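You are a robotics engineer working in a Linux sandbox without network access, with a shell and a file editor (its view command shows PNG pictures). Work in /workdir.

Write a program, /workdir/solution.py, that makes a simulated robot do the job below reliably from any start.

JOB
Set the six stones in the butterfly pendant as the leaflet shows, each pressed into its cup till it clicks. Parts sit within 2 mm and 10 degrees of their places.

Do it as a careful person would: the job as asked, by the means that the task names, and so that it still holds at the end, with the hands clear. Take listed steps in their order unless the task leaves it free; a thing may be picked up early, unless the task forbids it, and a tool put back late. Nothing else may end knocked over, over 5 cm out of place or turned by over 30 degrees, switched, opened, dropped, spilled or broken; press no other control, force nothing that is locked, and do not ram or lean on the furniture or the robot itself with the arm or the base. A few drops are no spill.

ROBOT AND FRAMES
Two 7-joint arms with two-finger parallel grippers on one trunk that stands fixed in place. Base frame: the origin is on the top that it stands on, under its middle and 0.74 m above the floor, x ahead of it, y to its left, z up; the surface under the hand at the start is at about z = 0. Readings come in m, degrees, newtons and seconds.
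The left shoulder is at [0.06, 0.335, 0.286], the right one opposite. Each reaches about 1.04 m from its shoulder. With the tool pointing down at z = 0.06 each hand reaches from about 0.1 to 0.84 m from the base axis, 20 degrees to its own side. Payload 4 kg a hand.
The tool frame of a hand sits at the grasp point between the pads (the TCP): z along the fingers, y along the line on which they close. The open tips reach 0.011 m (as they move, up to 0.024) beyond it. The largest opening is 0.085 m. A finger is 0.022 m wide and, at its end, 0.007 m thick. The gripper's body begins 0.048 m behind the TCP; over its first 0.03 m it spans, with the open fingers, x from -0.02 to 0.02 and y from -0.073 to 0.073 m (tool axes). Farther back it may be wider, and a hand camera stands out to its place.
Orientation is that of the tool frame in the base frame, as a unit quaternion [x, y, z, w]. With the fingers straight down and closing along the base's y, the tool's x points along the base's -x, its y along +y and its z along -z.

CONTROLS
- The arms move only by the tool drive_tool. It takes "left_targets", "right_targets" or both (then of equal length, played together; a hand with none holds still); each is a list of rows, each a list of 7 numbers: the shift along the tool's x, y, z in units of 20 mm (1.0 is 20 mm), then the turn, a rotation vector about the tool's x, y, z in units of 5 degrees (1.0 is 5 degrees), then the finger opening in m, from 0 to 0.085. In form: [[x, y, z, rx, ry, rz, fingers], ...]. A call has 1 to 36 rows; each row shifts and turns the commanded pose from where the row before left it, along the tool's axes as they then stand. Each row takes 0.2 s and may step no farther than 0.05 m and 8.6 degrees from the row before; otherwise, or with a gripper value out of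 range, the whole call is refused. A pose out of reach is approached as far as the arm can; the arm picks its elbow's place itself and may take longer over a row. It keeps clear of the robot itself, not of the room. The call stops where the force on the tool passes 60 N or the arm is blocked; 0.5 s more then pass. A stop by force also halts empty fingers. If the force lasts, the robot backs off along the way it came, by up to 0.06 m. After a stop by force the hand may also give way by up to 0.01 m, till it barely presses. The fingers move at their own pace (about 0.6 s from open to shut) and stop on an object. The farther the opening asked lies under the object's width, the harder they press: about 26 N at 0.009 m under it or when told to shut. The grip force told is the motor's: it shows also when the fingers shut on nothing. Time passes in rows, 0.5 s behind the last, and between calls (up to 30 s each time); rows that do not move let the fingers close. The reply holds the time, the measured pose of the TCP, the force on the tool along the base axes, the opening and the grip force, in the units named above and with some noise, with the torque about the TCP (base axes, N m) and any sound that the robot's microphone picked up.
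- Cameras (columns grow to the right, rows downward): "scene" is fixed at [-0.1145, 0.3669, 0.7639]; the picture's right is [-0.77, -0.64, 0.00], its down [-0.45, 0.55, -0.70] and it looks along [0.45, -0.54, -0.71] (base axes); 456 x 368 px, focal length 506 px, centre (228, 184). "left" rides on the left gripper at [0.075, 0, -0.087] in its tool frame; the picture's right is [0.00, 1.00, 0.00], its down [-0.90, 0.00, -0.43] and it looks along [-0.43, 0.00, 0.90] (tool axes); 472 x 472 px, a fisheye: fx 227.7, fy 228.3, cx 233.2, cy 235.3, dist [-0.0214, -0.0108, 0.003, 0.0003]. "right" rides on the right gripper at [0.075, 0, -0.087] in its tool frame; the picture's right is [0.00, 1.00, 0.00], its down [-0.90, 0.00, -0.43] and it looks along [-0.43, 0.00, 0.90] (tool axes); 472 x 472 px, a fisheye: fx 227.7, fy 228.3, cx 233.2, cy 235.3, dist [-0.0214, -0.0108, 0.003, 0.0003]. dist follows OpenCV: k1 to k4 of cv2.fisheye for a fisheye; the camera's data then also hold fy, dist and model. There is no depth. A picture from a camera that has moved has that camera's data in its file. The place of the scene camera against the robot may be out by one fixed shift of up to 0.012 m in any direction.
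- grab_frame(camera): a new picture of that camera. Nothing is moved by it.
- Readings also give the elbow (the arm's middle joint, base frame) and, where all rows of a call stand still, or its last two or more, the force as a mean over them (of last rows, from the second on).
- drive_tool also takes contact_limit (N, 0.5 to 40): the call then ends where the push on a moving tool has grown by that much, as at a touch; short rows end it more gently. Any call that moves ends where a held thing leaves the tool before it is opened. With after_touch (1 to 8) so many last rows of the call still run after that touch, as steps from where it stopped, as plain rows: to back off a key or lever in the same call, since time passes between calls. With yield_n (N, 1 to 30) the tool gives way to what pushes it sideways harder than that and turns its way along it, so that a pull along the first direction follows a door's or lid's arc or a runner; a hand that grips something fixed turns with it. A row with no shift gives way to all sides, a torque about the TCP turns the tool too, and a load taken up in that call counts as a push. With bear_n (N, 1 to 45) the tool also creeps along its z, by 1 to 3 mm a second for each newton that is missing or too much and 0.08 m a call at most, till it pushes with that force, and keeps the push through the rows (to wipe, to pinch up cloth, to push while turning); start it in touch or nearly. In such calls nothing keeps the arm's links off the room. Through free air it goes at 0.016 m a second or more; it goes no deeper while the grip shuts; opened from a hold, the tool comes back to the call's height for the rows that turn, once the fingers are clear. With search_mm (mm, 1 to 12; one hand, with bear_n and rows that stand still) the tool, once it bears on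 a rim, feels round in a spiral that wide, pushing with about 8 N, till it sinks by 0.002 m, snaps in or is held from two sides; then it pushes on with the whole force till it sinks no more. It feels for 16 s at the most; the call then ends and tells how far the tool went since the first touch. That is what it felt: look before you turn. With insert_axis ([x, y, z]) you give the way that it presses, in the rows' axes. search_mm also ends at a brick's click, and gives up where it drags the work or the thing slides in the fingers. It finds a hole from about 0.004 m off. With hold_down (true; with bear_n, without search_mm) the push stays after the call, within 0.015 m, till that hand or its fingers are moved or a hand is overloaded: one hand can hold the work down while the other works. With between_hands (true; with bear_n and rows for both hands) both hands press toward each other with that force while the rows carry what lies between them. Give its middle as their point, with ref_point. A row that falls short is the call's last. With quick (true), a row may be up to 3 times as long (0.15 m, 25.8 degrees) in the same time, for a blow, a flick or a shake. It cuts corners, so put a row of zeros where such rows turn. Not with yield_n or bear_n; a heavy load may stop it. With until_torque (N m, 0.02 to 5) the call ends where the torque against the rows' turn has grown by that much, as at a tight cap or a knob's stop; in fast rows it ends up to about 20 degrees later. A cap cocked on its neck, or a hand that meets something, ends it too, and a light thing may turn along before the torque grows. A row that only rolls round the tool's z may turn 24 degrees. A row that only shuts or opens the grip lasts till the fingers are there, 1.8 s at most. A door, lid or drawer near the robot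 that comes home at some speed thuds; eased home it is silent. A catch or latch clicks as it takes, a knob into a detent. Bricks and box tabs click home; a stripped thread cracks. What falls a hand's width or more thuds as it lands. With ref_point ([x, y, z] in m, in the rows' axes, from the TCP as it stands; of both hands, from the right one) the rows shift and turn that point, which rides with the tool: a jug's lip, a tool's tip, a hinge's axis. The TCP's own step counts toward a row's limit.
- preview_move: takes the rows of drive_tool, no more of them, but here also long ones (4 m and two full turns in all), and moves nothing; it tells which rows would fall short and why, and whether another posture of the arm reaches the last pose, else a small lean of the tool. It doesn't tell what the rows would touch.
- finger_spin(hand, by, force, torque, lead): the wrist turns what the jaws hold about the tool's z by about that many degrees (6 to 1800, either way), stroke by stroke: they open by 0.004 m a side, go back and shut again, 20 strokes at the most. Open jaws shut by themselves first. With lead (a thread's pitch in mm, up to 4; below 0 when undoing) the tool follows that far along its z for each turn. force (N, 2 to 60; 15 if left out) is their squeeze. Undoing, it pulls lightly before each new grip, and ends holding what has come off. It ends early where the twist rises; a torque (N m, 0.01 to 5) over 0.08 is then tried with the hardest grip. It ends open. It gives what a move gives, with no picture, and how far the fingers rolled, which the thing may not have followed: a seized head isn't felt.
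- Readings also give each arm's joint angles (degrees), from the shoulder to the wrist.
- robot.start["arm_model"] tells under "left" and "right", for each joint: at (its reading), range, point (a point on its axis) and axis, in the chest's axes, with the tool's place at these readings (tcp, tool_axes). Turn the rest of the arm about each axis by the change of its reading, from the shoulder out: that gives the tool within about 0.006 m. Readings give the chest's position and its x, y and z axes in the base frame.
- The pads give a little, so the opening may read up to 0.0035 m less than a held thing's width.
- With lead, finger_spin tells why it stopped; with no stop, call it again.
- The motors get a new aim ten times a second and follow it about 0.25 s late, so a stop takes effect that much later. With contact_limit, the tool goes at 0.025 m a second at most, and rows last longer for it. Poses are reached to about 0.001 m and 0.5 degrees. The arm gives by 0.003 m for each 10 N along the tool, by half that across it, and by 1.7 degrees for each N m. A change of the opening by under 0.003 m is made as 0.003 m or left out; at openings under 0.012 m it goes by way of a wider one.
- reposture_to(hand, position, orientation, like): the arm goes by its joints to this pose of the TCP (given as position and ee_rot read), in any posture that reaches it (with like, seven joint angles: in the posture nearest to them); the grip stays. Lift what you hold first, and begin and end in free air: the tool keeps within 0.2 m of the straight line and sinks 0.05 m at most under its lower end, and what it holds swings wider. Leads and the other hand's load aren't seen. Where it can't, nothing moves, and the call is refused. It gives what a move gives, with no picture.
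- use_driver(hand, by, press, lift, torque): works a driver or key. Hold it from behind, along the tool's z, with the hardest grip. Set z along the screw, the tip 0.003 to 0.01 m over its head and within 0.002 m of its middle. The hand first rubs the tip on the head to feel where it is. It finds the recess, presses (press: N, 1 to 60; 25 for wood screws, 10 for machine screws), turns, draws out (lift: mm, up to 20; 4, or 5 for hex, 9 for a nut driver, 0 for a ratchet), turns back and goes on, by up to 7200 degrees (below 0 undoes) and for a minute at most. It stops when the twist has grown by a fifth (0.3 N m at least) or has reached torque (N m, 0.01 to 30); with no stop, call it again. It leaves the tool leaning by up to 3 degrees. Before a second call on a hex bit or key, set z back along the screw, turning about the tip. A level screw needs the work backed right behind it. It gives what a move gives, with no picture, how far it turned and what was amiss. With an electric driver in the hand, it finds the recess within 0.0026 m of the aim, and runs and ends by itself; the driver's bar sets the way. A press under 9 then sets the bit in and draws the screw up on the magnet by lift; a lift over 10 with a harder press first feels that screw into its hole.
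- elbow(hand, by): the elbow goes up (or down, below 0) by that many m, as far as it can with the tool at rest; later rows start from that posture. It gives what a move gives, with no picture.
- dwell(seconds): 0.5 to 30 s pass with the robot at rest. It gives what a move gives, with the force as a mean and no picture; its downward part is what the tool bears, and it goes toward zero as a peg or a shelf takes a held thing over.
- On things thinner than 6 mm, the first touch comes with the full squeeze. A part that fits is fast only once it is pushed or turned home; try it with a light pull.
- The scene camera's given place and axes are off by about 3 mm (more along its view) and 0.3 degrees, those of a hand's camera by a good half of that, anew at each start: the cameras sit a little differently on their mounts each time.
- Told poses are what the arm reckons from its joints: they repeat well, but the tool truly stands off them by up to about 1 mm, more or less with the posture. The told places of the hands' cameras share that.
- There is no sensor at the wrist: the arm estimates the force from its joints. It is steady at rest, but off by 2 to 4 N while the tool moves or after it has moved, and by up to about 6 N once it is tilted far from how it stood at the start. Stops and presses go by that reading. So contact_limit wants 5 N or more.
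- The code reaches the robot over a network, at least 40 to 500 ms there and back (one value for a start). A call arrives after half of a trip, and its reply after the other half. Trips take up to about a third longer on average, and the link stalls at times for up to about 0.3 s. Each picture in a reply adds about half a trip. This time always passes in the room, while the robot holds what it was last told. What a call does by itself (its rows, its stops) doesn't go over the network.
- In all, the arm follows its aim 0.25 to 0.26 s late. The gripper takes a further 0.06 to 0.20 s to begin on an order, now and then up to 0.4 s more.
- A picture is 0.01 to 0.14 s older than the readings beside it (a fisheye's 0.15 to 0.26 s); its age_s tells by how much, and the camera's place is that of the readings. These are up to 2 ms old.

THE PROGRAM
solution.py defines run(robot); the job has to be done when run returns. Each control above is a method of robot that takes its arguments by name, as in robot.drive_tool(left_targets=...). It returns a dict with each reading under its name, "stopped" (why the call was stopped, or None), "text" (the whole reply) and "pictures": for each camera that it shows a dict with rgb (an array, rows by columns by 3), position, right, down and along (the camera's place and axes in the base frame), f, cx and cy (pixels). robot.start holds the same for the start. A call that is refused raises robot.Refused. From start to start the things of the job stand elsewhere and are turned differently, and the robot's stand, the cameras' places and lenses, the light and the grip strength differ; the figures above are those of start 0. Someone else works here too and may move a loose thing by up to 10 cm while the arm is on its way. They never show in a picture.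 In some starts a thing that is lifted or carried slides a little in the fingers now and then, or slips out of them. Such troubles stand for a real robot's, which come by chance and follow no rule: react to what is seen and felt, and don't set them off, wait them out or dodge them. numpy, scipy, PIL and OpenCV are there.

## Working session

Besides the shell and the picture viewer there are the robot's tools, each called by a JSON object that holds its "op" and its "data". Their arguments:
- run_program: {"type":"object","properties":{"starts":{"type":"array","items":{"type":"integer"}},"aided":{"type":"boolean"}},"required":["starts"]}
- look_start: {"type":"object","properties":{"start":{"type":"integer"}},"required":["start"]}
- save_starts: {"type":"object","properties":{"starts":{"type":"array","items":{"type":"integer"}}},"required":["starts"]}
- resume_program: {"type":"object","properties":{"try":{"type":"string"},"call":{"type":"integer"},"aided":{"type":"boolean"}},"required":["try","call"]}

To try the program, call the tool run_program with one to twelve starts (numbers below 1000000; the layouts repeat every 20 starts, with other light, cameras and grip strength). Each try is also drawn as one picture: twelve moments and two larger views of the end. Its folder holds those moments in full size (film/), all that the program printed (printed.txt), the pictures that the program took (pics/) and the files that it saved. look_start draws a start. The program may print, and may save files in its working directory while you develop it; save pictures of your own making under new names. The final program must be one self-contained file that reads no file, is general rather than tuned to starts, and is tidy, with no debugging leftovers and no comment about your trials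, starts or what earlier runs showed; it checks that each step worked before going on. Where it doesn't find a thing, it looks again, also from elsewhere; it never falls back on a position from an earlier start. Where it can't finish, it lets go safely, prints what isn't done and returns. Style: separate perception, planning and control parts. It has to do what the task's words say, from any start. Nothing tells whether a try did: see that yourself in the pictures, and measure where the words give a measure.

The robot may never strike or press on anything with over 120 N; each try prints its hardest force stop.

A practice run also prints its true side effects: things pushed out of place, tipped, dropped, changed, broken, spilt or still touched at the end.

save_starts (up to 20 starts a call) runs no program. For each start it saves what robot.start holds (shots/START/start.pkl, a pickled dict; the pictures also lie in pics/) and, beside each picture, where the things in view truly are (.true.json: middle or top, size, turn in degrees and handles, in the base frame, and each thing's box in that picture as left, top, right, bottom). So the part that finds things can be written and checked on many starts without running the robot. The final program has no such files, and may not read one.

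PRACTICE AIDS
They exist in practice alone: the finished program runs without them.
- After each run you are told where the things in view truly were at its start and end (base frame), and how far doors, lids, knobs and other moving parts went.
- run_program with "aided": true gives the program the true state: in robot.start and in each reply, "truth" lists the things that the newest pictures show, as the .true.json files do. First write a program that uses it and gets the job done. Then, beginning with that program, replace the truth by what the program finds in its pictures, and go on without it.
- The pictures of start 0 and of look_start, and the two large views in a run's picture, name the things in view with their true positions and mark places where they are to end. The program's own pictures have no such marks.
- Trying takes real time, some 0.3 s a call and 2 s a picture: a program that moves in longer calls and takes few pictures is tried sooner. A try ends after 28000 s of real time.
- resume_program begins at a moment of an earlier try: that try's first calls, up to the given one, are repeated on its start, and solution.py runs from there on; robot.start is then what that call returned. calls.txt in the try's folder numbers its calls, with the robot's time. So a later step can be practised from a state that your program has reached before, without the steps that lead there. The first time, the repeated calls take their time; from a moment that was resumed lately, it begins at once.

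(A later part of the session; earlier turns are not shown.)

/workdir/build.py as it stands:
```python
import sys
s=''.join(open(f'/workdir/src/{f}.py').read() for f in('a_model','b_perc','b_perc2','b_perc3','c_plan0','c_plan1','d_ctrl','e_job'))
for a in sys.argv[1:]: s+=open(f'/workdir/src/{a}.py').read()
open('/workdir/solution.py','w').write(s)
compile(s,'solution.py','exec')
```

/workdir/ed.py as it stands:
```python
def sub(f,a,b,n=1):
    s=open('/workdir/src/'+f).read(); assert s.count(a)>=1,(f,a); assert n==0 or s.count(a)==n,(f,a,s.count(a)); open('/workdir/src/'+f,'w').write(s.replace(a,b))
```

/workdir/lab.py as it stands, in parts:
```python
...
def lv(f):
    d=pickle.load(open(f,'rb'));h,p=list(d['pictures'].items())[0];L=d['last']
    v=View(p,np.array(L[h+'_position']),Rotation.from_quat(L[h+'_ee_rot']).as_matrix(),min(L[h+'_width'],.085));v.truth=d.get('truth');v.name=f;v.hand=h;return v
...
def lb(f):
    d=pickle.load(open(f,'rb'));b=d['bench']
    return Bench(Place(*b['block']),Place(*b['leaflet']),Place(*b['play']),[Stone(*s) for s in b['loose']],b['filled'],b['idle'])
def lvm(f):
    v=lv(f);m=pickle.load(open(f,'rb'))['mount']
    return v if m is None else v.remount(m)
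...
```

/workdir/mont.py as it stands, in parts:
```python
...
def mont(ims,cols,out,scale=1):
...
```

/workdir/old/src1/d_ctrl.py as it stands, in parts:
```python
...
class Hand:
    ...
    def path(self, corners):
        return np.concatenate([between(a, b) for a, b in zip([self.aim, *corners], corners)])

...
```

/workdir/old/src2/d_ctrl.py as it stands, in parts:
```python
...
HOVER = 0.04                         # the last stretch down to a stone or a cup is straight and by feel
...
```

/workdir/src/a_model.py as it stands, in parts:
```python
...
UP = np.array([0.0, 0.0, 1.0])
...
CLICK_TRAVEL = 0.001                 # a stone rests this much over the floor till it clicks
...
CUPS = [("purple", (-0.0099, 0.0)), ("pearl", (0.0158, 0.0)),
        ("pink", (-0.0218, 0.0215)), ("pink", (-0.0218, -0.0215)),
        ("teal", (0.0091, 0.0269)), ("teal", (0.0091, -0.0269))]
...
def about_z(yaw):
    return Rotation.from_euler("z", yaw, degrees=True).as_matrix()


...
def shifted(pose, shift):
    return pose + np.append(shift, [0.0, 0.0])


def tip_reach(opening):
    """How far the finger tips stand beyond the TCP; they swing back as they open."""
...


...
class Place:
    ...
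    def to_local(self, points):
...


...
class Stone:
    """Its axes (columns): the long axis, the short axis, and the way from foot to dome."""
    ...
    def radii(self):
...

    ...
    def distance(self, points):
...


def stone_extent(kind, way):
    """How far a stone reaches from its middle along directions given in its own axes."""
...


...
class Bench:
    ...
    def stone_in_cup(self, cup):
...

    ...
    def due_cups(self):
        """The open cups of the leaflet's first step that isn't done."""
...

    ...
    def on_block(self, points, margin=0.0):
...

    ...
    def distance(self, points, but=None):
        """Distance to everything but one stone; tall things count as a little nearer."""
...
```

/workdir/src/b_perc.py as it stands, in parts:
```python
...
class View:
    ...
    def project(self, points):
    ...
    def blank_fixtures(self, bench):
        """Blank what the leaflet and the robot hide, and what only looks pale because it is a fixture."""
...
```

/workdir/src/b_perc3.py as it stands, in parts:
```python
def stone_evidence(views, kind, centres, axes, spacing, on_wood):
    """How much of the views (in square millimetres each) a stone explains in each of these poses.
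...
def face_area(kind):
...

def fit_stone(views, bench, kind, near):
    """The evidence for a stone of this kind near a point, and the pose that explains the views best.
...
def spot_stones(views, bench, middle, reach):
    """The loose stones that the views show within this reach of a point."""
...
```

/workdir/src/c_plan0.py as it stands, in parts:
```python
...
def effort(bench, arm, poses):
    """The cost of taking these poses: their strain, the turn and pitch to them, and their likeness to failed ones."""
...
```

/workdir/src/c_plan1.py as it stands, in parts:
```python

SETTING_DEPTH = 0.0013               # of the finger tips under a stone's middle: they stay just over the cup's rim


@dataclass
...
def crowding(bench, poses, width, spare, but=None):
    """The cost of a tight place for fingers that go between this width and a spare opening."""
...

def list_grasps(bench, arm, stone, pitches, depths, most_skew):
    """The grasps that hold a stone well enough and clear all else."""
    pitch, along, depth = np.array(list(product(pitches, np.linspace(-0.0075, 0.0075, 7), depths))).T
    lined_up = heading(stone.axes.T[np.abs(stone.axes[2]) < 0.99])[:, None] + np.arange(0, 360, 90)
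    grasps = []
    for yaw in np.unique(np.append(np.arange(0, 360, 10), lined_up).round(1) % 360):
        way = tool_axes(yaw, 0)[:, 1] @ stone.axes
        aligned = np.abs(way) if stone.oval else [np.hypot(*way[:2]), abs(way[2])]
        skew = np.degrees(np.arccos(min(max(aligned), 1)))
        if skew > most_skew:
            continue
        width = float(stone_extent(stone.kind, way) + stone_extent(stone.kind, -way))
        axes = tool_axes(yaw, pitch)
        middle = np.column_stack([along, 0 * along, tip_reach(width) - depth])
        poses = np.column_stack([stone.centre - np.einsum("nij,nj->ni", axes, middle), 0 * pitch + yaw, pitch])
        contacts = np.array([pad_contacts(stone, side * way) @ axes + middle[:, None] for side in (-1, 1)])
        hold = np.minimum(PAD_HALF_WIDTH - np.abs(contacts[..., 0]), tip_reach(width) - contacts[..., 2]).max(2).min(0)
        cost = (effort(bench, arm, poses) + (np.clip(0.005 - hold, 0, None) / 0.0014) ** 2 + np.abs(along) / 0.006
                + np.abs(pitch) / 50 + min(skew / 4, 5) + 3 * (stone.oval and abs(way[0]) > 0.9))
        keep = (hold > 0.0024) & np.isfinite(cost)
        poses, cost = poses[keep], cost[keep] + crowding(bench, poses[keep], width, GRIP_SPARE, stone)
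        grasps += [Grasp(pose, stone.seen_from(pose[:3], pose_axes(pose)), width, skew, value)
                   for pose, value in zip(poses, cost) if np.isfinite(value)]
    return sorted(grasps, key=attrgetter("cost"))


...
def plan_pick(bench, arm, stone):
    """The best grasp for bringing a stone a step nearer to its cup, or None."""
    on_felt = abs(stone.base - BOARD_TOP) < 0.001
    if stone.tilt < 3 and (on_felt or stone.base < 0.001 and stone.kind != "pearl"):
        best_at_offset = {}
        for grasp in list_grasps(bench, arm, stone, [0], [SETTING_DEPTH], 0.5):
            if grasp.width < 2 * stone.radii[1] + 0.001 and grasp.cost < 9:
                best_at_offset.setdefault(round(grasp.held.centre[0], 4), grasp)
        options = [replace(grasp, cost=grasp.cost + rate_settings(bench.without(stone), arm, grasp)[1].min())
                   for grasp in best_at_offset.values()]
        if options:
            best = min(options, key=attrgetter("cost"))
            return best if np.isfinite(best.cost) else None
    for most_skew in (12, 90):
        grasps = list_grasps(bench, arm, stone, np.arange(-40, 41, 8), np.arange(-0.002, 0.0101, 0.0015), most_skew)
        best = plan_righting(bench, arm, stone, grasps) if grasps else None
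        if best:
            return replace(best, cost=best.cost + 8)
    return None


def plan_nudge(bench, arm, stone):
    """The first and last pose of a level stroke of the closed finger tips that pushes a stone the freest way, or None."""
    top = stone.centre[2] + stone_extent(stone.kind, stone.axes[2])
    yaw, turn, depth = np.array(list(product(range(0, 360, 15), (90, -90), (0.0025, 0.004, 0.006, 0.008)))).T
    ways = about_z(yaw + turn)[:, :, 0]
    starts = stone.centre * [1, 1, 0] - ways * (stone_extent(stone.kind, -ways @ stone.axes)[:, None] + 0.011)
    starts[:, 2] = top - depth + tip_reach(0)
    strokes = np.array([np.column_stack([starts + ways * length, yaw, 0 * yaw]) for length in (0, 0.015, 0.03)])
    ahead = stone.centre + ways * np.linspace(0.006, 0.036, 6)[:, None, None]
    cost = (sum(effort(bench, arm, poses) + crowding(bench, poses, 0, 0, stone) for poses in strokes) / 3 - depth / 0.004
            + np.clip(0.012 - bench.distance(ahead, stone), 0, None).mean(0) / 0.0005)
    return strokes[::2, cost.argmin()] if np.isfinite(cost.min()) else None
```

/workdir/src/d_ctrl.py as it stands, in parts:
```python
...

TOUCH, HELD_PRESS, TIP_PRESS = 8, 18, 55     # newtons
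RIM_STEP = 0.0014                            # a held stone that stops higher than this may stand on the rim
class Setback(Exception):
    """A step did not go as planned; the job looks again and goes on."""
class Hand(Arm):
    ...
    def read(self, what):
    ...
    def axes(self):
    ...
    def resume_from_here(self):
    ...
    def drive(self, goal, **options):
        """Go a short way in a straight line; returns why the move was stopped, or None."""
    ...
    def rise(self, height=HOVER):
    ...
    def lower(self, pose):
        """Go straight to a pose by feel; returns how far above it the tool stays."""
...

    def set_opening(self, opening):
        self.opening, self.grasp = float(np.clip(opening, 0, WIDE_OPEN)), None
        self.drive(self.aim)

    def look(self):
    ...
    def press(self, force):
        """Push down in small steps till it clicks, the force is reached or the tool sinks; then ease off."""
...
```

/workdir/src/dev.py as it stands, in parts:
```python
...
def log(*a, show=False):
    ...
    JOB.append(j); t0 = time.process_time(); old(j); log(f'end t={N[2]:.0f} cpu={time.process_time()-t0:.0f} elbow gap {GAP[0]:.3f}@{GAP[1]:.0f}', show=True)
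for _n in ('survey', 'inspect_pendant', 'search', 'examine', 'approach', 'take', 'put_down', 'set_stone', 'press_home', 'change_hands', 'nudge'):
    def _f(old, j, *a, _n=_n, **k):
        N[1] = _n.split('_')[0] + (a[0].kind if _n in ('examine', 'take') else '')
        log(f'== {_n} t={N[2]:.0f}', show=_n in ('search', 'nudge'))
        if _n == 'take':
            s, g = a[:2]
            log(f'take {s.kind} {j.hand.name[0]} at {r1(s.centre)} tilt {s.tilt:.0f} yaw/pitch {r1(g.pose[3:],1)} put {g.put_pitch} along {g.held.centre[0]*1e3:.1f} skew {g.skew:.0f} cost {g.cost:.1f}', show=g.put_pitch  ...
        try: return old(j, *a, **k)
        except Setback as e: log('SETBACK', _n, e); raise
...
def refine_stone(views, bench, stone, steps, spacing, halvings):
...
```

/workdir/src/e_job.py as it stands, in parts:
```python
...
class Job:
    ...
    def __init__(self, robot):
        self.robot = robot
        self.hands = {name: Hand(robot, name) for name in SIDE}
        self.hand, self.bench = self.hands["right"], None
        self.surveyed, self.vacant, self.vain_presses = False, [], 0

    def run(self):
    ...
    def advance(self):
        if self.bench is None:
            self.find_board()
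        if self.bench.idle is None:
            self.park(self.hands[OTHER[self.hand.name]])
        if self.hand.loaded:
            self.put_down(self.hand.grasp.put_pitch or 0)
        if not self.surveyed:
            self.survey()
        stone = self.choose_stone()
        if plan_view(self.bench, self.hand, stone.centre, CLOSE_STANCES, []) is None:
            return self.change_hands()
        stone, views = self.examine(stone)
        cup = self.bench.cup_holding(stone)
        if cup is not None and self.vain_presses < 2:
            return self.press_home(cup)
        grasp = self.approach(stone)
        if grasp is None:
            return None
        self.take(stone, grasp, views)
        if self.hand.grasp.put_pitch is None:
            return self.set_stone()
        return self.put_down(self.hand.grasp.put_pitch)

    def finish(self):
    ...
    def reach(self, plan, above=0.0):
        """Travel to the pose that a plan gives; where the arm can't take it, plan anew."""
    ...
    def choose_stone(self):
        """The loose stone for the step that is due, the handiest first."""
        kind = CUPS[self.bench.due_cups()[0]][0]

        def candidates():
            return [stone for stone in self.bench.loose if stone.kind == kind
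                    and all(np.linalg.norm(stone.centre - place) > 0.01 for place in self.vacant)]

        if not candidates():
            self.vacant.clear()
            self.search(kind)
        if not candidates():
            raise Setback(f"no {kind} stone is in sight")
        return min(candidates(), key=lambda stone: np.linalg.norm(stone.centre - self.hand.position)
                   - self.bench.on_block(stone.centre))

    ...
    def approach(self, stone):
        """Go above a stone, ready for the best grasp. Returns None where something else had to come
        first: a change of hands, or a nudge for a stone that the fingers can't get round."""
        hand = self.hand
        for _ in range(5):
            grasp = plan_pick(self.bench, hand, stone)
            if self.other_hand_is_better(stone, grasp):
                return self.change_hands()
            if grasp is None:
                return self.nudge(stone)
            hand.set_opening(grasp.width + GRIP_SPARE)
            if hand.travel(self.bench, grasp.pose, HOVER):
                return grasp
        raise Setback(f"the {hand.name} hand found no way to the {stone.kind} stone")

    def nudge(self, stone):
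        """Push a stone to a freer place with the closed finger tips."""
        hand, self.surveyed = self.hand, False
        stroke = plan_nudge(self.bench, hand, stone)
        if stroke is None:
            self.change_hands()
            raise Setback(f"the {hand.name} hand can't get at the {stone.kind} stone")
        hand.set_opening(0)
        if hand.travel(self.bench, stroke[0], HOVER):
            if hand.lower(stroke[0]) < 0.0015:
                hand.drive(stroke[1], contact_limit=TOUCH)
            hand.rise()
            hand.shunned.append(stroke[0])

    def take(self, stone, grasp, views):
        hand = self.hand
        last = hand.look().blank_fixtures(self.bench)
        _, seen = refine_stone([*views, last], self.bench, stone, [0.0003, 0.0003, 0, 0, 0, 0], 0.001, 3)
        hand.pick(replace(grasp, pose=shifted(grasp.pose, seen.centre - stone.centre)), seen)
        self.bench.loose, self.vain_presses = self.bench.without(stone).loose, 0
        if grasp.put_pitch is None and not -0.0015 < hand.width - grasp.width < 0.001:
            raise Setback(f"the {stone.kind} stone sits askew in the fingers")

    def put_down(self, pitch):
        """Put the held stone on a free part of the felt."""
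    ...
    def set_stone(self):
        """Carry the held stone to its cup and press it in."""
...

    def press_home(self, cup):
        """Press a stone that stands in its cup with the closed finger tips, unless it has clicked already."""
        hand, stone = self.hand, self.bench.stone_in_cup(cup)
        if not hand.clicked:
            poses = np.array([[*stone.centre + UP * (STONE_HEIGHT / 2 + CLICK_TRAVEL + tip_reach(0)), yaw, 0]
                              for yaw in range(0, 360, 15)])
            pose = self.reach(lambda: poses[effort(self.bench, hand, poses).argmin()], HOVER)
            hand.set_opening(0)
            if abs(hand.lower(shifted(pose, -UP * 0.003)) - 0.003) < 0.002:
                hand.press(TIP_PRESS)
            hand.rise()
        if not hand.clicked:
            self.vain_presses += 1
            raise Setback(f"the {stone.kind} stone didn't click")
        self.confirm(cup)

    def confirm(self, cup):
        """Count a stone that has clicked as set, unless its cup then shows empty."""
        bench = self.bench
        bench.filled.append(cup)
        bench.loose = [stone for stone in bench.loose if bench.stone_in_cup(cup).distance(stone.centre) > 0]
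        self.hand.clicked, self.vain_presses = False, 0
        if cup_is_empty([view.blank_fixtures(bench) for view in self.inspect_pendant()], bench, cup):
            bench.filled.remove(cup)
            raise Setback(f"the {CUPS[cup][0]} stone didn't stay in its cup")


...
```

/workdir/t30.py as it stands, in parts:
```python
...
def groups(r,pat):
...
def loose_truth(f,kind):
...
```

```bash
cd /workdir; cat t27.py t29.py; time python3 t31.py 'runs/018_start*' 2>&1 | cut -c1-260
```

```text
from lab import *
out=[]
for r in sorted(glob.glob('runs/01[456]_start*')):
    fs=sorted(glob.glob(r+'/snap_*inspect*'));G=[]
    for f in fs:
        n=int(f.split('snap_')[1][:3])
        if G and n==G[-1][-1][0]+1: G[-1].append((n,f))
        else: G.append([(n,f)])
    row=[]
    for g in G[1:]:
        b=lb(g[0][1])
        if len(b.filled)>2: continue
        V=[lvm(f).blank_fixtures(b) for _,f in g]
        if 1 in b.filled:
            s=b.stone_in_cup(1);row.append('seated %.2f'%(stone_evidence(V,'pearl',s.centre[None],s.axes[None],.001,False)[0]/face_area('pearl')))
            b.filled=[0]
        b.loose=[];spot_stones.log.clear();R=[s for s in spot_stones(V,b,b.block.origin,.07) if s.kind=='pearl']
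        row.append(str([(l[0][0],l[2],l[4]) for l in spot_stones.log if l[0] in('cream','pale')])+str([(np.round((s.centre-b.stone_in_cup(1).centre)*1e3,1).tolist(),round(s.tilt)) for s in R]))
    print(r[5:],*row)
from t24 import *
for r,i,fs,b,c,t in cases():
    if not b.on_block(c,.002): continue
    b.loose=[s for s in b.loose if s.kind!='pearl']
    V=[lvm(f).blank_fixtures(b) for f in fs[2:]]
    s=[s for s in spot_stones(V,b,c,.045) if s.kind=='pearl'][0];b.loose.append(s)
    a=Arm(V[-1].hand,aim_of(V[-1]));g=plan_pick(b,a,s);n=plan_nudge(b,a,s)
    print(r[9:],i,b.block.to_local(s.centre).round(4),round(s.tilt),g and (g.pose[3:],g.put_pitch,round(g.cost,1)),'| nudge',None if n is None else (round(heading(n[1,:3]-n[0,:3])),round(n[0,2]-.024,4)))
start1 exa purple [-12  28  39] 0 [('pur', [-0.3, 0.8, 0.0], 0)] [('pur', 0.66, 0.57)]
start1 exa pink [-31  24  38] 0 [('pin', [-0.7, -0.1, 0.0], 0)] [('pin', 0.88, 0.83)]
start1 exa pink [-23  20  36] 174 [] []
start1 ins purple [-13  28  38] 0 [('pur', [-0.5, 1.7, -2.7], 0)] [('pur', 0.7, 0.76)]
start1 ins pink [-33  24  38] 0 [('pin', [-0.8, 0.4, 0.0], 0)] [('pin', 0.84, 0.95)]
start1 ins pink [-21 -23  36] 0 [] []
start1 ins pink [-24  21  36] 174 [] []
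start1 ins pink [-21 -22  36] 0 [] []
start2 exa purple [-11  -1  36] 24 [('pur', [-0.3, 0.3, 0.8], 22)] [('pur', 0.8, 0.75)]
start2 exa pearl [15  1 36] 0 [('pea', [-0.3, -0.7, 2.0], 0)] [('cre', 0.33, 0.53)]
start2 exa pink [-23 -22  36] 0 [('pin', [0.6, -0.3, -0.7], 0)] [('pin', 0.81, 0.81)]
start2 exa teal [ 8 27 36] 0 [('tea', [1.1, 0.2, 2.0], 0)] [('tea', 0.97, 0.74)]
start2 exa teal [-6 57 32] 180 [('tea', [1.7, 0.2, 0.0], 180)] [('pal', 0.83, 0.43)]
start2 ins purple [-11   0  36] 24 [('pur', [0.0, 1.0, 2.0], 0)] [('pur', 0.83, 0.9)]
start2 ins pearl [15  2 36] 0 [('pea', [0.0, -0.5, 2.0], 0)] [('cre', 0.25, 0.37)]
start2 ins pink [-21  25  36] 0 [] [('pin', 0.4, 0.61)]
start2 ins teal [ 7 26 36] 0 [('tea', [1.0, 0.5, -0.7], 0)] [('tea', 0.98, 0.91)]
start2 ins teal [-7 57 32] 180 [('tea', [0.9, 7.8, -16.0], 180), ('tea', [1.4, 0.0, 1.5], 174)] [('pal', 0.93, 0.47), ('sil', 0.84, 0.57)]
start2 ins teal [  9 -29  36] 0 [('tea', [-13.5, 85.1, -1.5], 173)] []
start8 exa purple [-13  -2  36] 12 [('pur', [-0.4, 1.1, 0.9], 9)] [('pur', 0.67, 0.6)]
start8 exa pearl [15 -1 36] 0 [] [('cre', 0.34, 0.6)]
start8 ins purple [-13  -2  36] 12 [('pur', [-0.2, 1.7, -0.7], 0)] [('pur', 0.68, 0.76)]
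start8 ins pearl [14  0 36] 0 [] []
start8 ins pearl [14 -2 37] 0 [] []
start9 exa purple [-18  23  37] 4 [('pur', [-0.3, 0.6, 1.0], 0)] [('pur', 0.76, 0.63)]
start9 exa pearl [ -7 -14  36] 27 [('pea', [0.1, -0.6, -0.7], 0)] [('cre', 0.43, 0.46)]
start9 exa pearl [ 8  9 38] 78 [('pea', [-1.5, 0.4, 1.5], 90)] [('cre', 0.47, 0.33)]
start9 exa pink [-21  22  36] 0 [('pin', [-0.6, 0.0, 2.0], 0)] [('pin', 0.81, 0.79)]
start9 exa pink [-21  22  36] 0 [('pin', [-0.5, 0.5, 2.0], 0)] [('pin', 0.8, 0.77)]
start9 exa teal [ 1 18 38] 0 [('tea', [0.4, 0.1, 0.0], 0)] [('tea', 0.97, 0.74)]
start9 exa teal [ 1 18 38] 0 [('tea', [-0.3, -0.0, 0.0], 0)] [('tea', 0.97, 0.74)]
start9 ins purple [-20  22  37] 4 [('pur', [-0.8, 1.1, -1.7], 0)] [('pur', 0.8, 0.83)]
start9 ins pearl [ -8 -15  36] 27 [('pea', [0.4, -0.8, -0.7], 0)] [('cre', 0.57, 0.7)]
start9 ins pearl [ 7  7 38] 78 [('pea', [0.5, 0.8, -5.0], 0)] [('cre', 0.5, 0.53)]
start9 ins pink [-21  20  36] 0 [('pin', [-0.4, -0.4, 2.0], 0)] [('pin', 0.82, 0.86)]
start9 ins pink [-20 -22  35] 0 [] []
start9 ins pink [-23  22  36] 0 [('pin', [-0.2, 0.9, -0.7], 0)] [('pin', 0.72, 0.84)]
start9 ins teal [ 0 17 38] 0 [('tea', [0.7, 0.3, 0.0], 0)] [('tea', 0.96, 0.84)]
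start9 ins teal [ 0 16 38] 0 [('tea', [-0.1, -0.3, 0.0], 0)] [('tea', 0.94, 0.83)]
real	1m23.649s
user	1m23.359s
sys	0m0.609s
```

```bash
cd /workdir; cat > t32.py <<'E'
from t30 import *
r='runs/018_start8'
ims=[]
for g in groups(r,'examinepearl'):
    b=lb(g[0]);t=loose_truth(g[0],'pearl')
    if t is None or len(g)<3: continue
    c=np.array(t['centre'])
    if not b.on_block(c) or np.linalg.norm(lv(g[0]).eye-c)>.135: continue
    V=[lvm(f).blank_fixtures(b) for f in g];b.loose=[s for s in b.loose if np.linalg.norm(s.centre-c)>.02 and s.kind!='pearl']
    spot_stones.log.clear();R=spot_stones(V,b,c,.045)
    print(g[0],b.filled,c,[(s.kind,s.centre,s.tilt) for s in R],spot_stones.log)
    print([(round(v/face_area('pearl'),2),(s.centre-c)*1e3,round(s.tilt)) for v,s in fit_stone.last])
    for v in V:
        x,y=v.project(c);x0,y0=int(x)-55,int(y)-55
        ims.append(cv2.resize(v.lens['rgb'][max(y0,0):y0+110,max(x0,0):x0+110,::-1],(240,240),interpolation=cv2.INTER_CUBIC))
    break
r='runs/018_start1'
for g in groups(r,'examinepink'):
    b=lb(g[0]);t=loose_truth(g[0],'pink')
    c=np.array(t['centre'])
    if t['tilt']<170 or not b.on_block(c) or np.linalg.norm(lv(g[0]).eye-c)>.135: continue
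    V=[lvm(f).blank_fixtures(b) for f in g];print(g)
    for v in V:
        x,y=v.project(c);x0,y0=int(x)-55,int(y)-55
        ims.append(cv2.resize(v.lens['rgb'][max(y0,0):y0+110,max(x0,0):x0+110,::-1],(240,240),interpolation=cv2.INTER_CUBIC))
    val,s=fit_stone(V,b,'pink',c);print([(round(v/face_area('pink'),2),(s.centre-c)*1e3,round(s.tilt)) for v,s in fit_stone.last])
    break
mont(ims,3,'v/a.png')
E
python3 t32.py
```

```text
runs/018_start8/snap_059_examinepearl_right.pkl [0] [0.35  0.085 0.037] [] [('cream', [0.359, 0.087, 0.041], 0.34, None, 0.0)]
[(np.float64(0.09), array([ 0.1744,  0.1903, -1.2   ]), 0), (np.float64(0.12), array([-0.2633, -1.0645, -0.7   ]), 90), (np.float64(0.15), array([-1.218 , -1.452 , -0.6452]), 145)]
['runs/018_start1/snap_182_examinepink_right.pkl', 'runs/018_start1/snap_183_examinepink_right.pkl', 'runs/018_start1/snap_184_examinepink_right.pkl']
[(np.float64(-0.08), array([5.5161, 0.2246, 5.1444]), 142), (np.float64(-0.04), array([-0.0972,  0.2125, -0.2   ]), 180), (np.float64(0.17), array([  8.3303, -35.4343,  10.8   ]), 0)]
```

View /workdir/v/a.png

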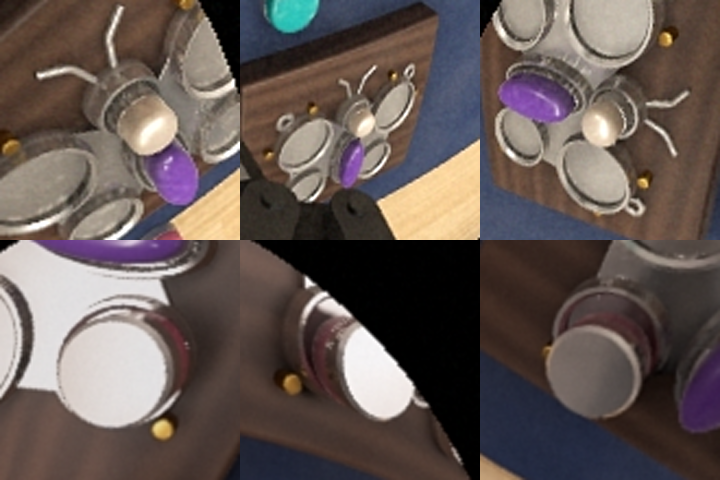

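```bash
cd /workdir; cat > t33.py <<'E'
from t30 import *
r='runs/018_start8'
ims=[]
n=0
for g in groups(r,'examinepearl'):
    b=lb(g[0]);t=loose_truth(g[0],'pearl')
    if t is None or len(g)<3: continue
    c=np.array(t['centre'])
    if not b.on_block(c) or np.linalg.norm(lv(g[0]).eye-c)>.135: continue
    V=[lvm(f).blank_fixtures(b) for f in g]
    for v in V:
        x,y=v.project(c);x0,y0=max(int(x)-40,0),max(int(y)-40,0)
        cr=lambda a:cv2.resize(a[y0:y0+80,x0:x0+80],(200,200),interpolation=cv2.INTER_NEAREST)
        ims.append(cr(v.lens['rgb'][...,::-1]))
        for k,s,o in (('cream',1,0),('silver',1,0),('hue',4,0.2),('light',1,5),('pure',1,0)):
            ims.append(cr(np.repeat(np.clip((v.looks[k]-o)*s*127+128,0,255).astype(np.uint8)[...,None],3,2)))
        s=Stone('pearl',c-UP*.0005);print([round(float(stone_evidence([v],'pearl',s.centre[None],s.axes[None],.001,False)[0]/face_area('pearl')),2)], v.looks['hue'][int(y),int(x)])
    break
mont(ims,6,'v/a.png')
E
python3 t33.py
```

```text
[0.05] 0.14352942
[0.0] 0.16908383
[0.14] 0.2367425
```

View /workdir/v/a.png

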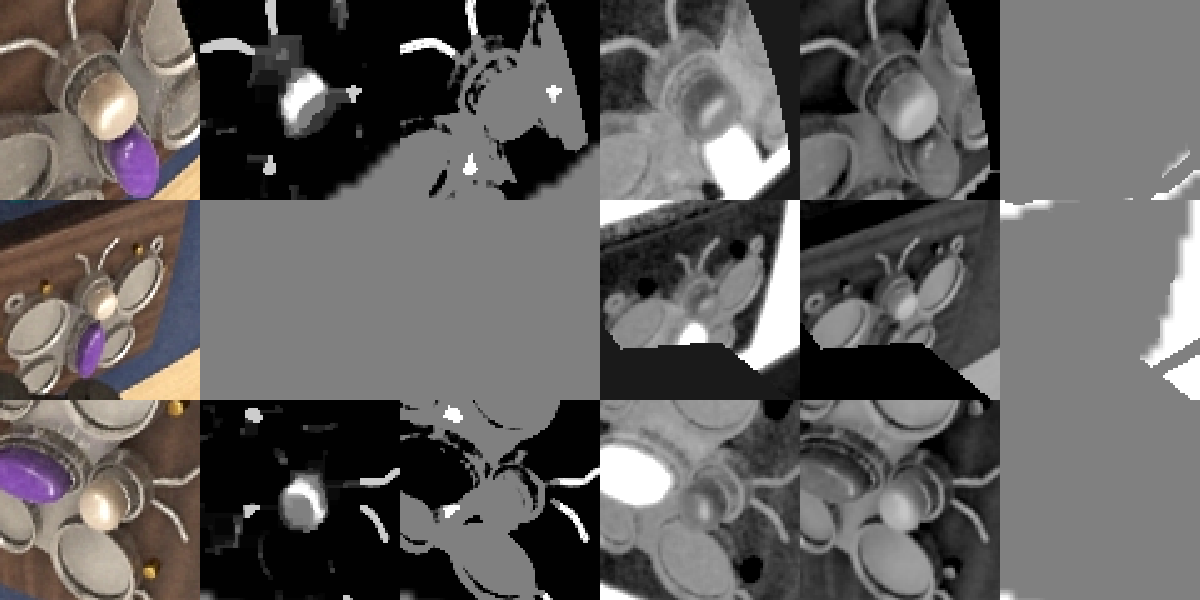

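```bash
cd /workdir; cat > t34.py <<'E'
from t30 import *
from multiprocessing import Pool
def one(r):
    out=[];n=0
    for g in groups(r,'inspect')[1:]+groups(r,'examine'):
        b=lb(g[0])
        if len(g)<2 or not b.due_cups(): continue
        if 'examine' in g[0] and np.linalg.norm((lv(g[0]).tcp-b.block.origin)[:2])>.13: continue
        V=[lvm(f).blank_fixtures(b) for f in g];n+=1
        T=[np.array(t['centre']) for v in V for t in v.truth or [] if 'stone' in t['name']]
        spot_stones.log.clear();R=spot_stones(V,b,b.block.origin,.075)
        for s in R:
            if min([1]+[np.linalg.norm((s.centre-c)[:2]) for c in T])>.005:
                out.append((os.path.basename(g[0])[5:12],s.kind,np.round(b.block.to_local(s.centre)*1e3).astype(int).tolist(),round(s.tilt),[(l[0][:3],l[2],l[4]) for l in spot_stones.log if l[3] and np.linalg.norm(l[1][:2]-s.centre[:2])<.015]))
    return r[5:],n,out
if __name__=='__main__':
    with Pool(2) as p:
        for x in p.imap(one,sorted(glob.glob(sys.argv[1]))): print(*x,flush=True)
E
time OMP_NUM_THREADS=1 python3 t34.py 'runs/01[456]_start*' 2>&1 | cut -c1-700
```

```text
014_start13 11 [('009_exa', 'pink', [-33, 43, 32], 0, [('pin', 0.46, 0.13)])]
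014_start18 9 []
015_start0 9 [('030_exa', 'pink', [-27, 47, 32], 0, [('pin', 0.25, 0.36)])]
015_start1 10 [('045_exa', 'teal', [6, -84, 16], 0, [('tea', 0.64, 0.16)])]
015_start2 7 []
015_start4 9 [('027_exa', 'pink', [0, 66, 24], 14, [('pin', 0.27, 0.17)]), ('027_exa', 'pink', [-12, 55, 16], 0, [('pin', 0.27, 0.17), ('pin', 0.22, 0.16)]), ('027_exa', 'pink', [-35, 55, 16], 0, [('pin', 0.19, 0.17)])]
015_start5 10 [('033_exa', 'pink', [-38, 45, 32], 0, [('pin', 0.76, 0.25)])]
015_start7 14 []
016_start10 9 []
016_start11 10 [('057_exa', 'teal', [18, 58, 32], 0, [('tea', 0.95, 0.29)])]
016_start12 13 [('009_exa', 'teal', [21, 26, 41], 28, [('tea', 0.89, 0.06)])]
016_start14 9 []
016_start15 14 []
016_start16 12 [('064_exa', 'teal', [7, 60, 16], 0, [('tea', 1.0, 0.65)])]
016_start19 11 [('042_exa', 'pink', [-30, 54, 16], 0, [('pin', 0.3, 0.24)]), ('042_exa', 'pink', [-8, 66, 24], 13, [('pin', 0.27, 0.12)])]
016_start8 8 [('016_exa', 'teal', [-24, 70, 32], 0, [('tea', 0.29, 0.33)])]
016_start9 7 []
real	1m24.549s
user	2m37.461s
sys	0m1.259s
```

```bash
cd /workdir; cp -r src old/src4; cat ed.py; cat > /tmp/e.py <<'E'
from ed import sub
import re
f='src/c_plan1.py'
s=open(f).read()
i=s.index('def plan_nudge')
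s=s[:i]+'''def tips_on(stone):
    """Where the TCP is when the closed finger tips rest on a stone."""
    return stone.centre + UP * (stone_extent(stone.kind, stone.axes[2]) + tip_reach(0))


def plan_drag(bench, arm, stone):
    """The first and last pose of a level stroke in which the closed finger tips rest on a stone and
    draw it the freest way, or None."""
    yaw, turn = np.array(list(product(range(0, 360, 15), range(0, 360, 90)))).T
    ways = about_z(yaw + turn)[:, :, 0]
    strokes = np.array([np.column_stack([tips_on(stone) + ways * length, yaw, 0 * yaw]) for length in (-0.004, 0.012)])
    ahead = stone.centre + ways * np.linspace(0.004, 0.024, 6)[:, None, None]
    cost = (sum(effort(bench, arm, poses) + crowding(bench, poses, 0, 0, stone) for poses in strokes) / 2
            + np.clip(stone.radii[1] - bench.distance(ahead, stone), 0, None).mean(0) / 0.0003)
    return strokes[:, cost.argmin()] if np.isfinite(cost.min()) else None
'''
open(f,'w').write(s)
sub(f,'def list_grasps(bench, arm, stone, pitches, depths, most_skew):','def list_grasps(bench, arm, stone, pitches, depths, most_skew, least_hold):')
sub(f,'keep = (hold > 0.0024) & np.isfinite(cost)','keep = (hold > least_hold) & np.isfinite(cost)')
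sub(f,'[0], [SETTING_DEPTH], 0.5):','[0], [SETTING_DEPTH], 0.5, FIRM_HOLD):')
sub(f,'''    for most_skew in (12, 90):
        grasps = list_grasps(bench, arm, stone, np.arange(-40, 41, 8), np.arange(-0.002, 0.0101, 0.0015), most_skew)
''','''    pitches, depths = np.arange(-40, 41, 8), np.arange(-0.002, 0.0101, 0.0015)
    for most_skew, least_hold in ((12, FIRM_HOLD), (90, FIRM_HOLD), (90, BARE_HOLD)):
        grasps = list_grasps(bench, arm, stone, pitches, depths, most_skew, least_hold)
''')
sub(f,'''they stay just over the cup's rim
''','''they stay just over the cup's rim
FIRM_HOLD, BARE_HOLD = 0.0024, 0.0015        # from a pad's edge to where it touches the stone
''')
f='src/e_job.py'
sub(f,'''first: a change of hands, or a nudge for a stone that the fingers can't get round."""''','''first: a change of hands, or dragging a stone that the fingers can't get round."""''')
sub(f,'return self.nudge(stone)','return self.drag(stone)')
sub(f,'''    def nudge(self, stone):
        """Push a stone to a freer place with the closed finger tips."""
        hand, self.surveyed = self.hand, False
        stroke = plan_nudge(self.bench, hand, stone)''','''    def drag(self, stone):
        """Draw a stone to a freer place under the closed finger tips."""
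        hand, self.surveyed = self.hand, False
        stroke = plan_drag(self.bench, hand, stone)''')
sub(f,'''            if hand.lower(stroke[0]) < 0.0015:
                hand.drive(stroke[1], contact_limit=TOUCH)
            hand.rise()
''','''            if hand.feel(stroke[0], 0.003):
                hand.drive(hand.aim + stroke[1] - stroke[0], bear_n=DRAG_PRESS)
                hand.resume_from_here()
            hand.rise()
''')
sub(f,'''        self.surveyed, self.vacant, self.vain_presses = False, [], 0
''','''        self.surveyed, self.vain_presses = False, 0
        self.vacant, self.doubtful = [], []      # places that showed no stone from close by; cups that may hide one
''')
sub(f,'''        stone = self.choose_stone()
''','''        if self.doubtful:
            return self.sound_cup(self.doubtful.pop())
        stone = self.choose_stone()
''')
sub(f,'''        if not candidates():
            raise Setback(f"no {kind} stone is in sight")''','''        if not candidates():
            self.doubtful = self.bench.due_cups()
            raise Setback(f"no {kind} stone is in sight")''')
sub(f,'''    def take(self, stone, grasp, views):
        hand = self.hand
        last = hand.look().blank_fixtures(self.bench)
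        _, seen = refine_stone([*views, last], self.bench, stone, [0.0003, 0.0003, 0, 0, 0, 0], 0.001, 3)
''','''    def fetch(self, stone, views):
        """Take a stone to its cup, or to the felt if it can't go in as it lies."""
        grasp = self.approach(stone)
        if grasp is None:
            return
        self.take(stone, grasp, views)
        if grasp.put_pitch is None:
            self.set_stone()
        else:
            self.put_down(grasp.put_pitch)

    def take(self, stone, grasp, views):
        """From above a stone: check its place in one more view, if it showed in others, and pick it up."""
        hand, seen = self.hand, stone
        if views:
            last = hand.look().blank_fixtures(self.bench)
            _, seen = refine_stone([*views, last], self.bench, stone, [0.0003, 0.0003, 0, 0, 0, 0], 0.001, 3)
''')
sub(f,'''        grasp = self.approach(stone)
        if grasp is None:
            return None
        self.take(stone, grasp, views)
        if self.hand.grasp.put_pitch is None:
            return self.set_stone()
        return self.put_down(self.hand.grasp.put_pitch)
''','''        return self.fetch(stone, views)
''')
sub(f,'''            hand.rise()
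            raise Setback(f"the {CUPS[cup][0]} stone didn't go into its cup")''','''            self.doubtful = [cup] if hand.loaded else []
            hand.rise()
            raise Setback(f"the {CUPS[cup][0]} stone didn't go into its cup")''')
s=open(f).read()
i=s.index('    def press_home');j=s.index('    def confirm')
s=s[:i]+'''    def touch_top(self, cup, force):
        """Set the closed finger tips on the stone in a cup and press it; returns whether one stands there."""
        hand, top = self.hand, tips_on(self.bench.stone_in_cup(cup)) + UP * CLICK_TRAVEL
        poses = np.array([[*top, yaw, 0] for yaw in range(0, 360, 15)])
        pose = self.reach(lambda: poses[effort(self.bench, hand, poses).argmin()], HOVER)
        hand.set_opening(0)
        met = hand.feel(pose, 0.002)
        if met:
            hand.press(force)
        hand.rise()
        return met

    def press_home(self, cup):
        """Press a stone that stands in its cup, unless it has clicked already."""
        if not self.hand.clicked:
            self.touch_top(cup, TIP_PRESS)
        if not self.hand.clicked:
            self.vain_presses += 1
            raise Setback(f"the {CUPS[cup][0]} stone didn't click")
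        self.confirm(cup)

    def sound_cup(self, cup):
        """Feel in a cup for a stone that looks like the pendant: the pearl, or one that is upside down."""
        seat = self.bench.stone_in_cup(cup)
        if (cup not in self.bench.due_cups() or any(stone.distance(seat.centre) < 0.01 for stone in self.bench.loose)
                or not self.touch_top(cup, TIP_PRESS if seat.kind == "pearl" else 0)):
            return
        if self.hand.clicked:
            self.confirm(cup)
        else:
            self.fetch(replace(seat, axes=seat.axes * [1, -1, -1]), [])

'''+s[j:]
open(f,'w').write(s)
f='src/d_ctrl.py'
sub(f,'TOUCH, HELD_PRESS, TIP_PRESS = 8, 18, 55     # newtons','TOUCH, DRAG_PRESS, HELD_PRESS, TIP_PRESS = 8, 6, 18, 55      # newtons')
sub(f,'''    def set_opening(self''','''    def feel(self, pose, within):
        """Go down by feel; returns whether the tool meets something within this height of a pose."""
        return abs(self.lower(shifted(pose, -UP * (within + 0.001))) - within - 0.001) < within

    def set_opening(self''')
sub('src/dev.py',"'change_hands', 'nudge'):","'change_hands', 'drag', 'sound_cup'):")
sub('src/dev.py',"show=_n in ('search', 'nudge')","show=_n in ('search', 'drag', 'sound_cup')")
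E
python3 - < /tmp/e.py; sed -i 's/plan_nudge/plan_drag/' t29.py; python3 build.py dev; python3 t29.py; grep -n "DROP\|^take\|Looking" runs/018_start9/printed.txt | head -30; grep -n "DROP\|^take\|Looking" runs/018_start1/printed.txt | head -20; head -3 runs/018_start9/calls.txt
```

```text
def sub(f,a,b,n=1):
    s=open('/workdir/src/'+f).read(); assert s.count(a)>=1,(f,a); assert n==0 or s.count(a)==n,(f,a,s.count(a)); open('/workdir/src/'+f,'w').write(s.replace(a,b))
start1 1 [ 0.0066 -0.0274  0.0363] 90 None | nudge (-90, np.float64(0.0421))
start1 2 [ 0.0279 -0.0106  0.033 ] 90 None | nudge (0, np.float64(0.0388))
start12 1 [ 0.045  -0.0207  0.0325] 0 (array([180.,   0.]), np.int64(0), np.float64(9.6)) | nudge (15, np.float64(0.0378))
start12 2 [ 0.0162 -0.0224  0.0358] 0 (array([270.,   0.]), np.int64(0), np.float64(10.8)) | nudge (0, np.float64(0.0411))
start12 3 [0.0431 0.0532 0.0344] 20 (array([250.,   8.]), np.int64(-8), np.float64(10.6)) | nudge (-75, np.float64(0.0401))
start19 1 [0.0246 0.0531 0.0325] 0 (array([270.,   8.]), np.int64(8), np.float64(11.1)) | nudge (90, np.float64(0.0378))
start19 5 [-0.0124  0.0547  0.033 ] 90 (array([260.5,   0. ]), np.int64(0), np.float64(39.8)) | nudge (135, np.float64(0.0388))
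start9 1 [-0.0448  0.0093  0.0335] 104 (array([180.,   0.]), np.int64(0), np.float64(42.5)) | nudge (165, np.float64(0.0404))
start9 2 [ 0.0219 -0.0038  0.039 ] 90 (array([220.7,   0. ]), np.int64(72), np.float64(14.7)) | nudge (-15, np.float64(0.0448))
start9 4 [-0.019   0.0527  0.033 ] 90 None | nudge (165, np.float64(0.0388))
1:DROP purple t=154 [([-18, 23, 38], 4)]
2:Looking again: test drop.
3:take purple r at [315.7, 58.6, 38.5] tilt 0 yaw/pitch [9.1, 0.0] put 0 along 0.0 skew 0 cost 8.6
4:DROP pearl t=484 [([-7, -14, 37], 27)]
5:Looking again: test drop.
6:take pearl r at [328.1, 20.4, 35.8] tilt 0 yaw/pitch [90.0, 0.0] put 0 along -5.0 skew 0 cost 12.0
7:DROP pearl t=738 [([9, 9, 38], 78)]
8:Looking again: test drop.
9:Looking again: the pearl stone isn't where it was.
10:take pearl r at [341.5, 44.4, 39.0] tilt 90 yaw/pitch [260.0, 0.0] put 0 along -7.5 skew 11 cost 43.9
11:take pearl r at [328.5, 134.8, 17.0] tilt 90 yaw/pitch [164.1, 0.0] put 72 along -7.5 skew 0 cost 15.0
12:DROP pink t=1321 [([-21, 22, 37], 0)]
13:Looking again: test drop.
14:take pink r at [313.4, 57.0, 38.5] tilt 0 yaw/pitch [300.0, 0.0] put 0 along 0.0 skew 0 cost 8.7
15:DROP pink t=1784 [([-22, 22, 37], 0)]
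16:Looking again: test drop.
17:take pink l at [313.5, 57.5, 38.5] tilt 0 yaw/pitch [270.0, 0.0] put 0 along 0.0 skew 0 cost 8.7
18:DROP teal t=2113 [([1, 19, 39], 0)]
19:Looking again: test drop.
21:Looking again: the left hand can't get at the teal stone.
23:Looking again: the right hand can't get at the teal stone.
25:Looking again: the left hand can't get at the teal stone.
27:Looking again: the right hand can't get at the teal stone.
29:Looking again: the left hand can't get at the teal stone.
31:Looking again: the right hand can't get at the teal stone.
33:Looking again: the left hand can't get at the teal stone.
35:Looking again: the right hand can't get at the teal stone.
37:Looking again: the left hand can't get at the teal stone.
39:Looking again: the right hand can't get at the teal stone.
41:Looking again: the left hand can't get at the teal stone.
1:Looking again: the purple stone is no longer in the fingers.
2:DROP purple t=291 [([-12, 28, 39], 0)]
3:Looking again: test drop.
4:take purple r at [222.7, 63.8, 38.5] tilt 0 yaw/pitch [351.6, 0.0] put 0 along 0.0 skew 0 cost 8.7
5:DROP pearl t=585 [([101, -113, 6], 90)]
6:Looking again: test drop.
8:Looking again: the right hand can't get at the pearl stone.
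10:Looking again: the left hand can't get at the pearl stone.
11:take pearl r at [336.1, -78.2, 6.0] tilt 90 yaw/pitch [180.0, 8.0] put 8 along -7.5 skew 0 cost 39.2
12:take pearl r at [284.9, -99.8, 17.0] tilt 90 yaw/pitch [96.7, 0.0] put 72 along -7.5 skew 0 cost 15.2
13:DROP pearl t=1270 [([29, -150, 17], 90)]
14:Looking again: test drop.
15:take pearl r at [262.5, -115.7, 17.0] tilt 90 yaw/pitch [241.2, 0.0] put 72 along -7.5 skew 0 cost 14.8
16:DROP pink t=1664 [([-32, 23, 39], 0)]
17:Looking again: test drop.
18:take pink r at [202.3, 58.9, 38.5] tilt 0 yaw/pitch [340.0, 0.0] put 0 along 0.0 skew 0 cost 8.6
19:DROP pink t=2152 [([-5, 110, 17], 180)]
20:Looking again: test drop.
21:take pink l at [229.0, 144.8, 16.5] tilt 180 yaw/pitch [60.0, -16.0] put 72 along -2.5 skew 0 cost 21.1
22:take pink r at [235.5, 186.8, 20.0] tilt 90 yaw/pitch [16.1, 0.0] put 72 along -5.0 skew 0 cost 11.8
1 0.2 s grab_frame
2 1.7 s dwell
3 2.0 s grab_frameTraceback (most recent call last):
  File "<stdin>", line 23, in <module>
  File "/workdir/ed.py", line 2, in sub
    s=open('/workdir/src/'+f).read(); assert s.count(a)>=1,(f,a); assert n==0 or s.count(a)==n,(f,a,s.count(a)); open('/workdir/src/'+f,'w').write(s.replace(a,b))
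      ~~~~^^^^^^^^^^^^^^^^^^^
FileNotFoundError: [Errno 2] No such file or directory: '/workdir/src/src/c_plan1.py'
```

```bash
cd /workdir; cp old/src4/*.py src/; sed -i "s#^from ed import sub#import ed\ndef sub(f,a,b): ed.sub(f[4:],a,b)#" /tmp/e.py; python3 - < /tmp/e.py; python3 build.py dev; python3 t29.py; grep -n "DROP" runs/018_start1/printed.txt | tail -1;  for r in 9:2113; do awk '$2>2105 && $2<2122' runs/018_start9/calls.txt; done
```

```text
start1 1 [ 0.0066 -0.0274  0.0363] 90 (array([202.8,   8. ]), np.int64(72), np.float64(23.2)) | nudge (-90, np.float64(0.0421))
start1 2 [ 0.0279 -0.0106  0.033 ] 90 None | nudge (0, np.float64(0.0388))
start12 1 [ 0.045  -0.0207  0.0325] 0 (array([180.,   0.]), np.int64(0), np.float64(9.6)) | nudge (15, np.float64(0.0378))
start12 2 [ 0.0162 -0.0224  0.0358] 0 (array([270.,   0.]), np.int64(0), np.float64(10.8)) | nudge (0, np.float64(0.0411))
start12 3 [0.0431 0.0532 0.0344] 20 (array([250.,   8.]), np.int64(-8), np.float64(10.6)) | nudge (-75, np.float64(0.0401))
start19 1 [0.0246 0.0531 0.0325] 0 (array([270.,   8.]), np.int64(8), np.float64(11.1)) | nudge (90, np.float64(0.0378))
start19 5 [-0.0124  0.0547  0.033 ] 90 (array([260.5,   0. ]), np.int64(0), np.float64(39.8)) | nudge (135, np.float64(0.0388))
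start9 1 [-0.0448  0.0093  0.0335] 104 (array([180.,   0.]), np.int64(0), np.float64(42.5)) | nudge (165, np.float64(0.0404))
start9 2 [ 0.0219 -0.0038  0.039 ] 90 (array([220.7,   0. ]), np.int64(72), np.float64(14.7)) | nudge (-15, np.float64(0.0448))
start9 4 [-0.019   0.0527  0.033 ] 90 (array([90., -8.]), np.int64(-8), np.float64(46.5)) | nudge (165, np.float64(0.0388))
19:DROP pink t=2152 [([-5, 110, 17], 180)]
1102 2105.8 s reposture_to
1103 2107.2 s reposture_to
1104 2108.6 s dwell
1105 2108.9 s grab_frame
1106 2110.1 s drive_tool
1107 2111.3 s drive_tool
1108 2112.6 s dwell
1109 2112.9 s grab_frame
```

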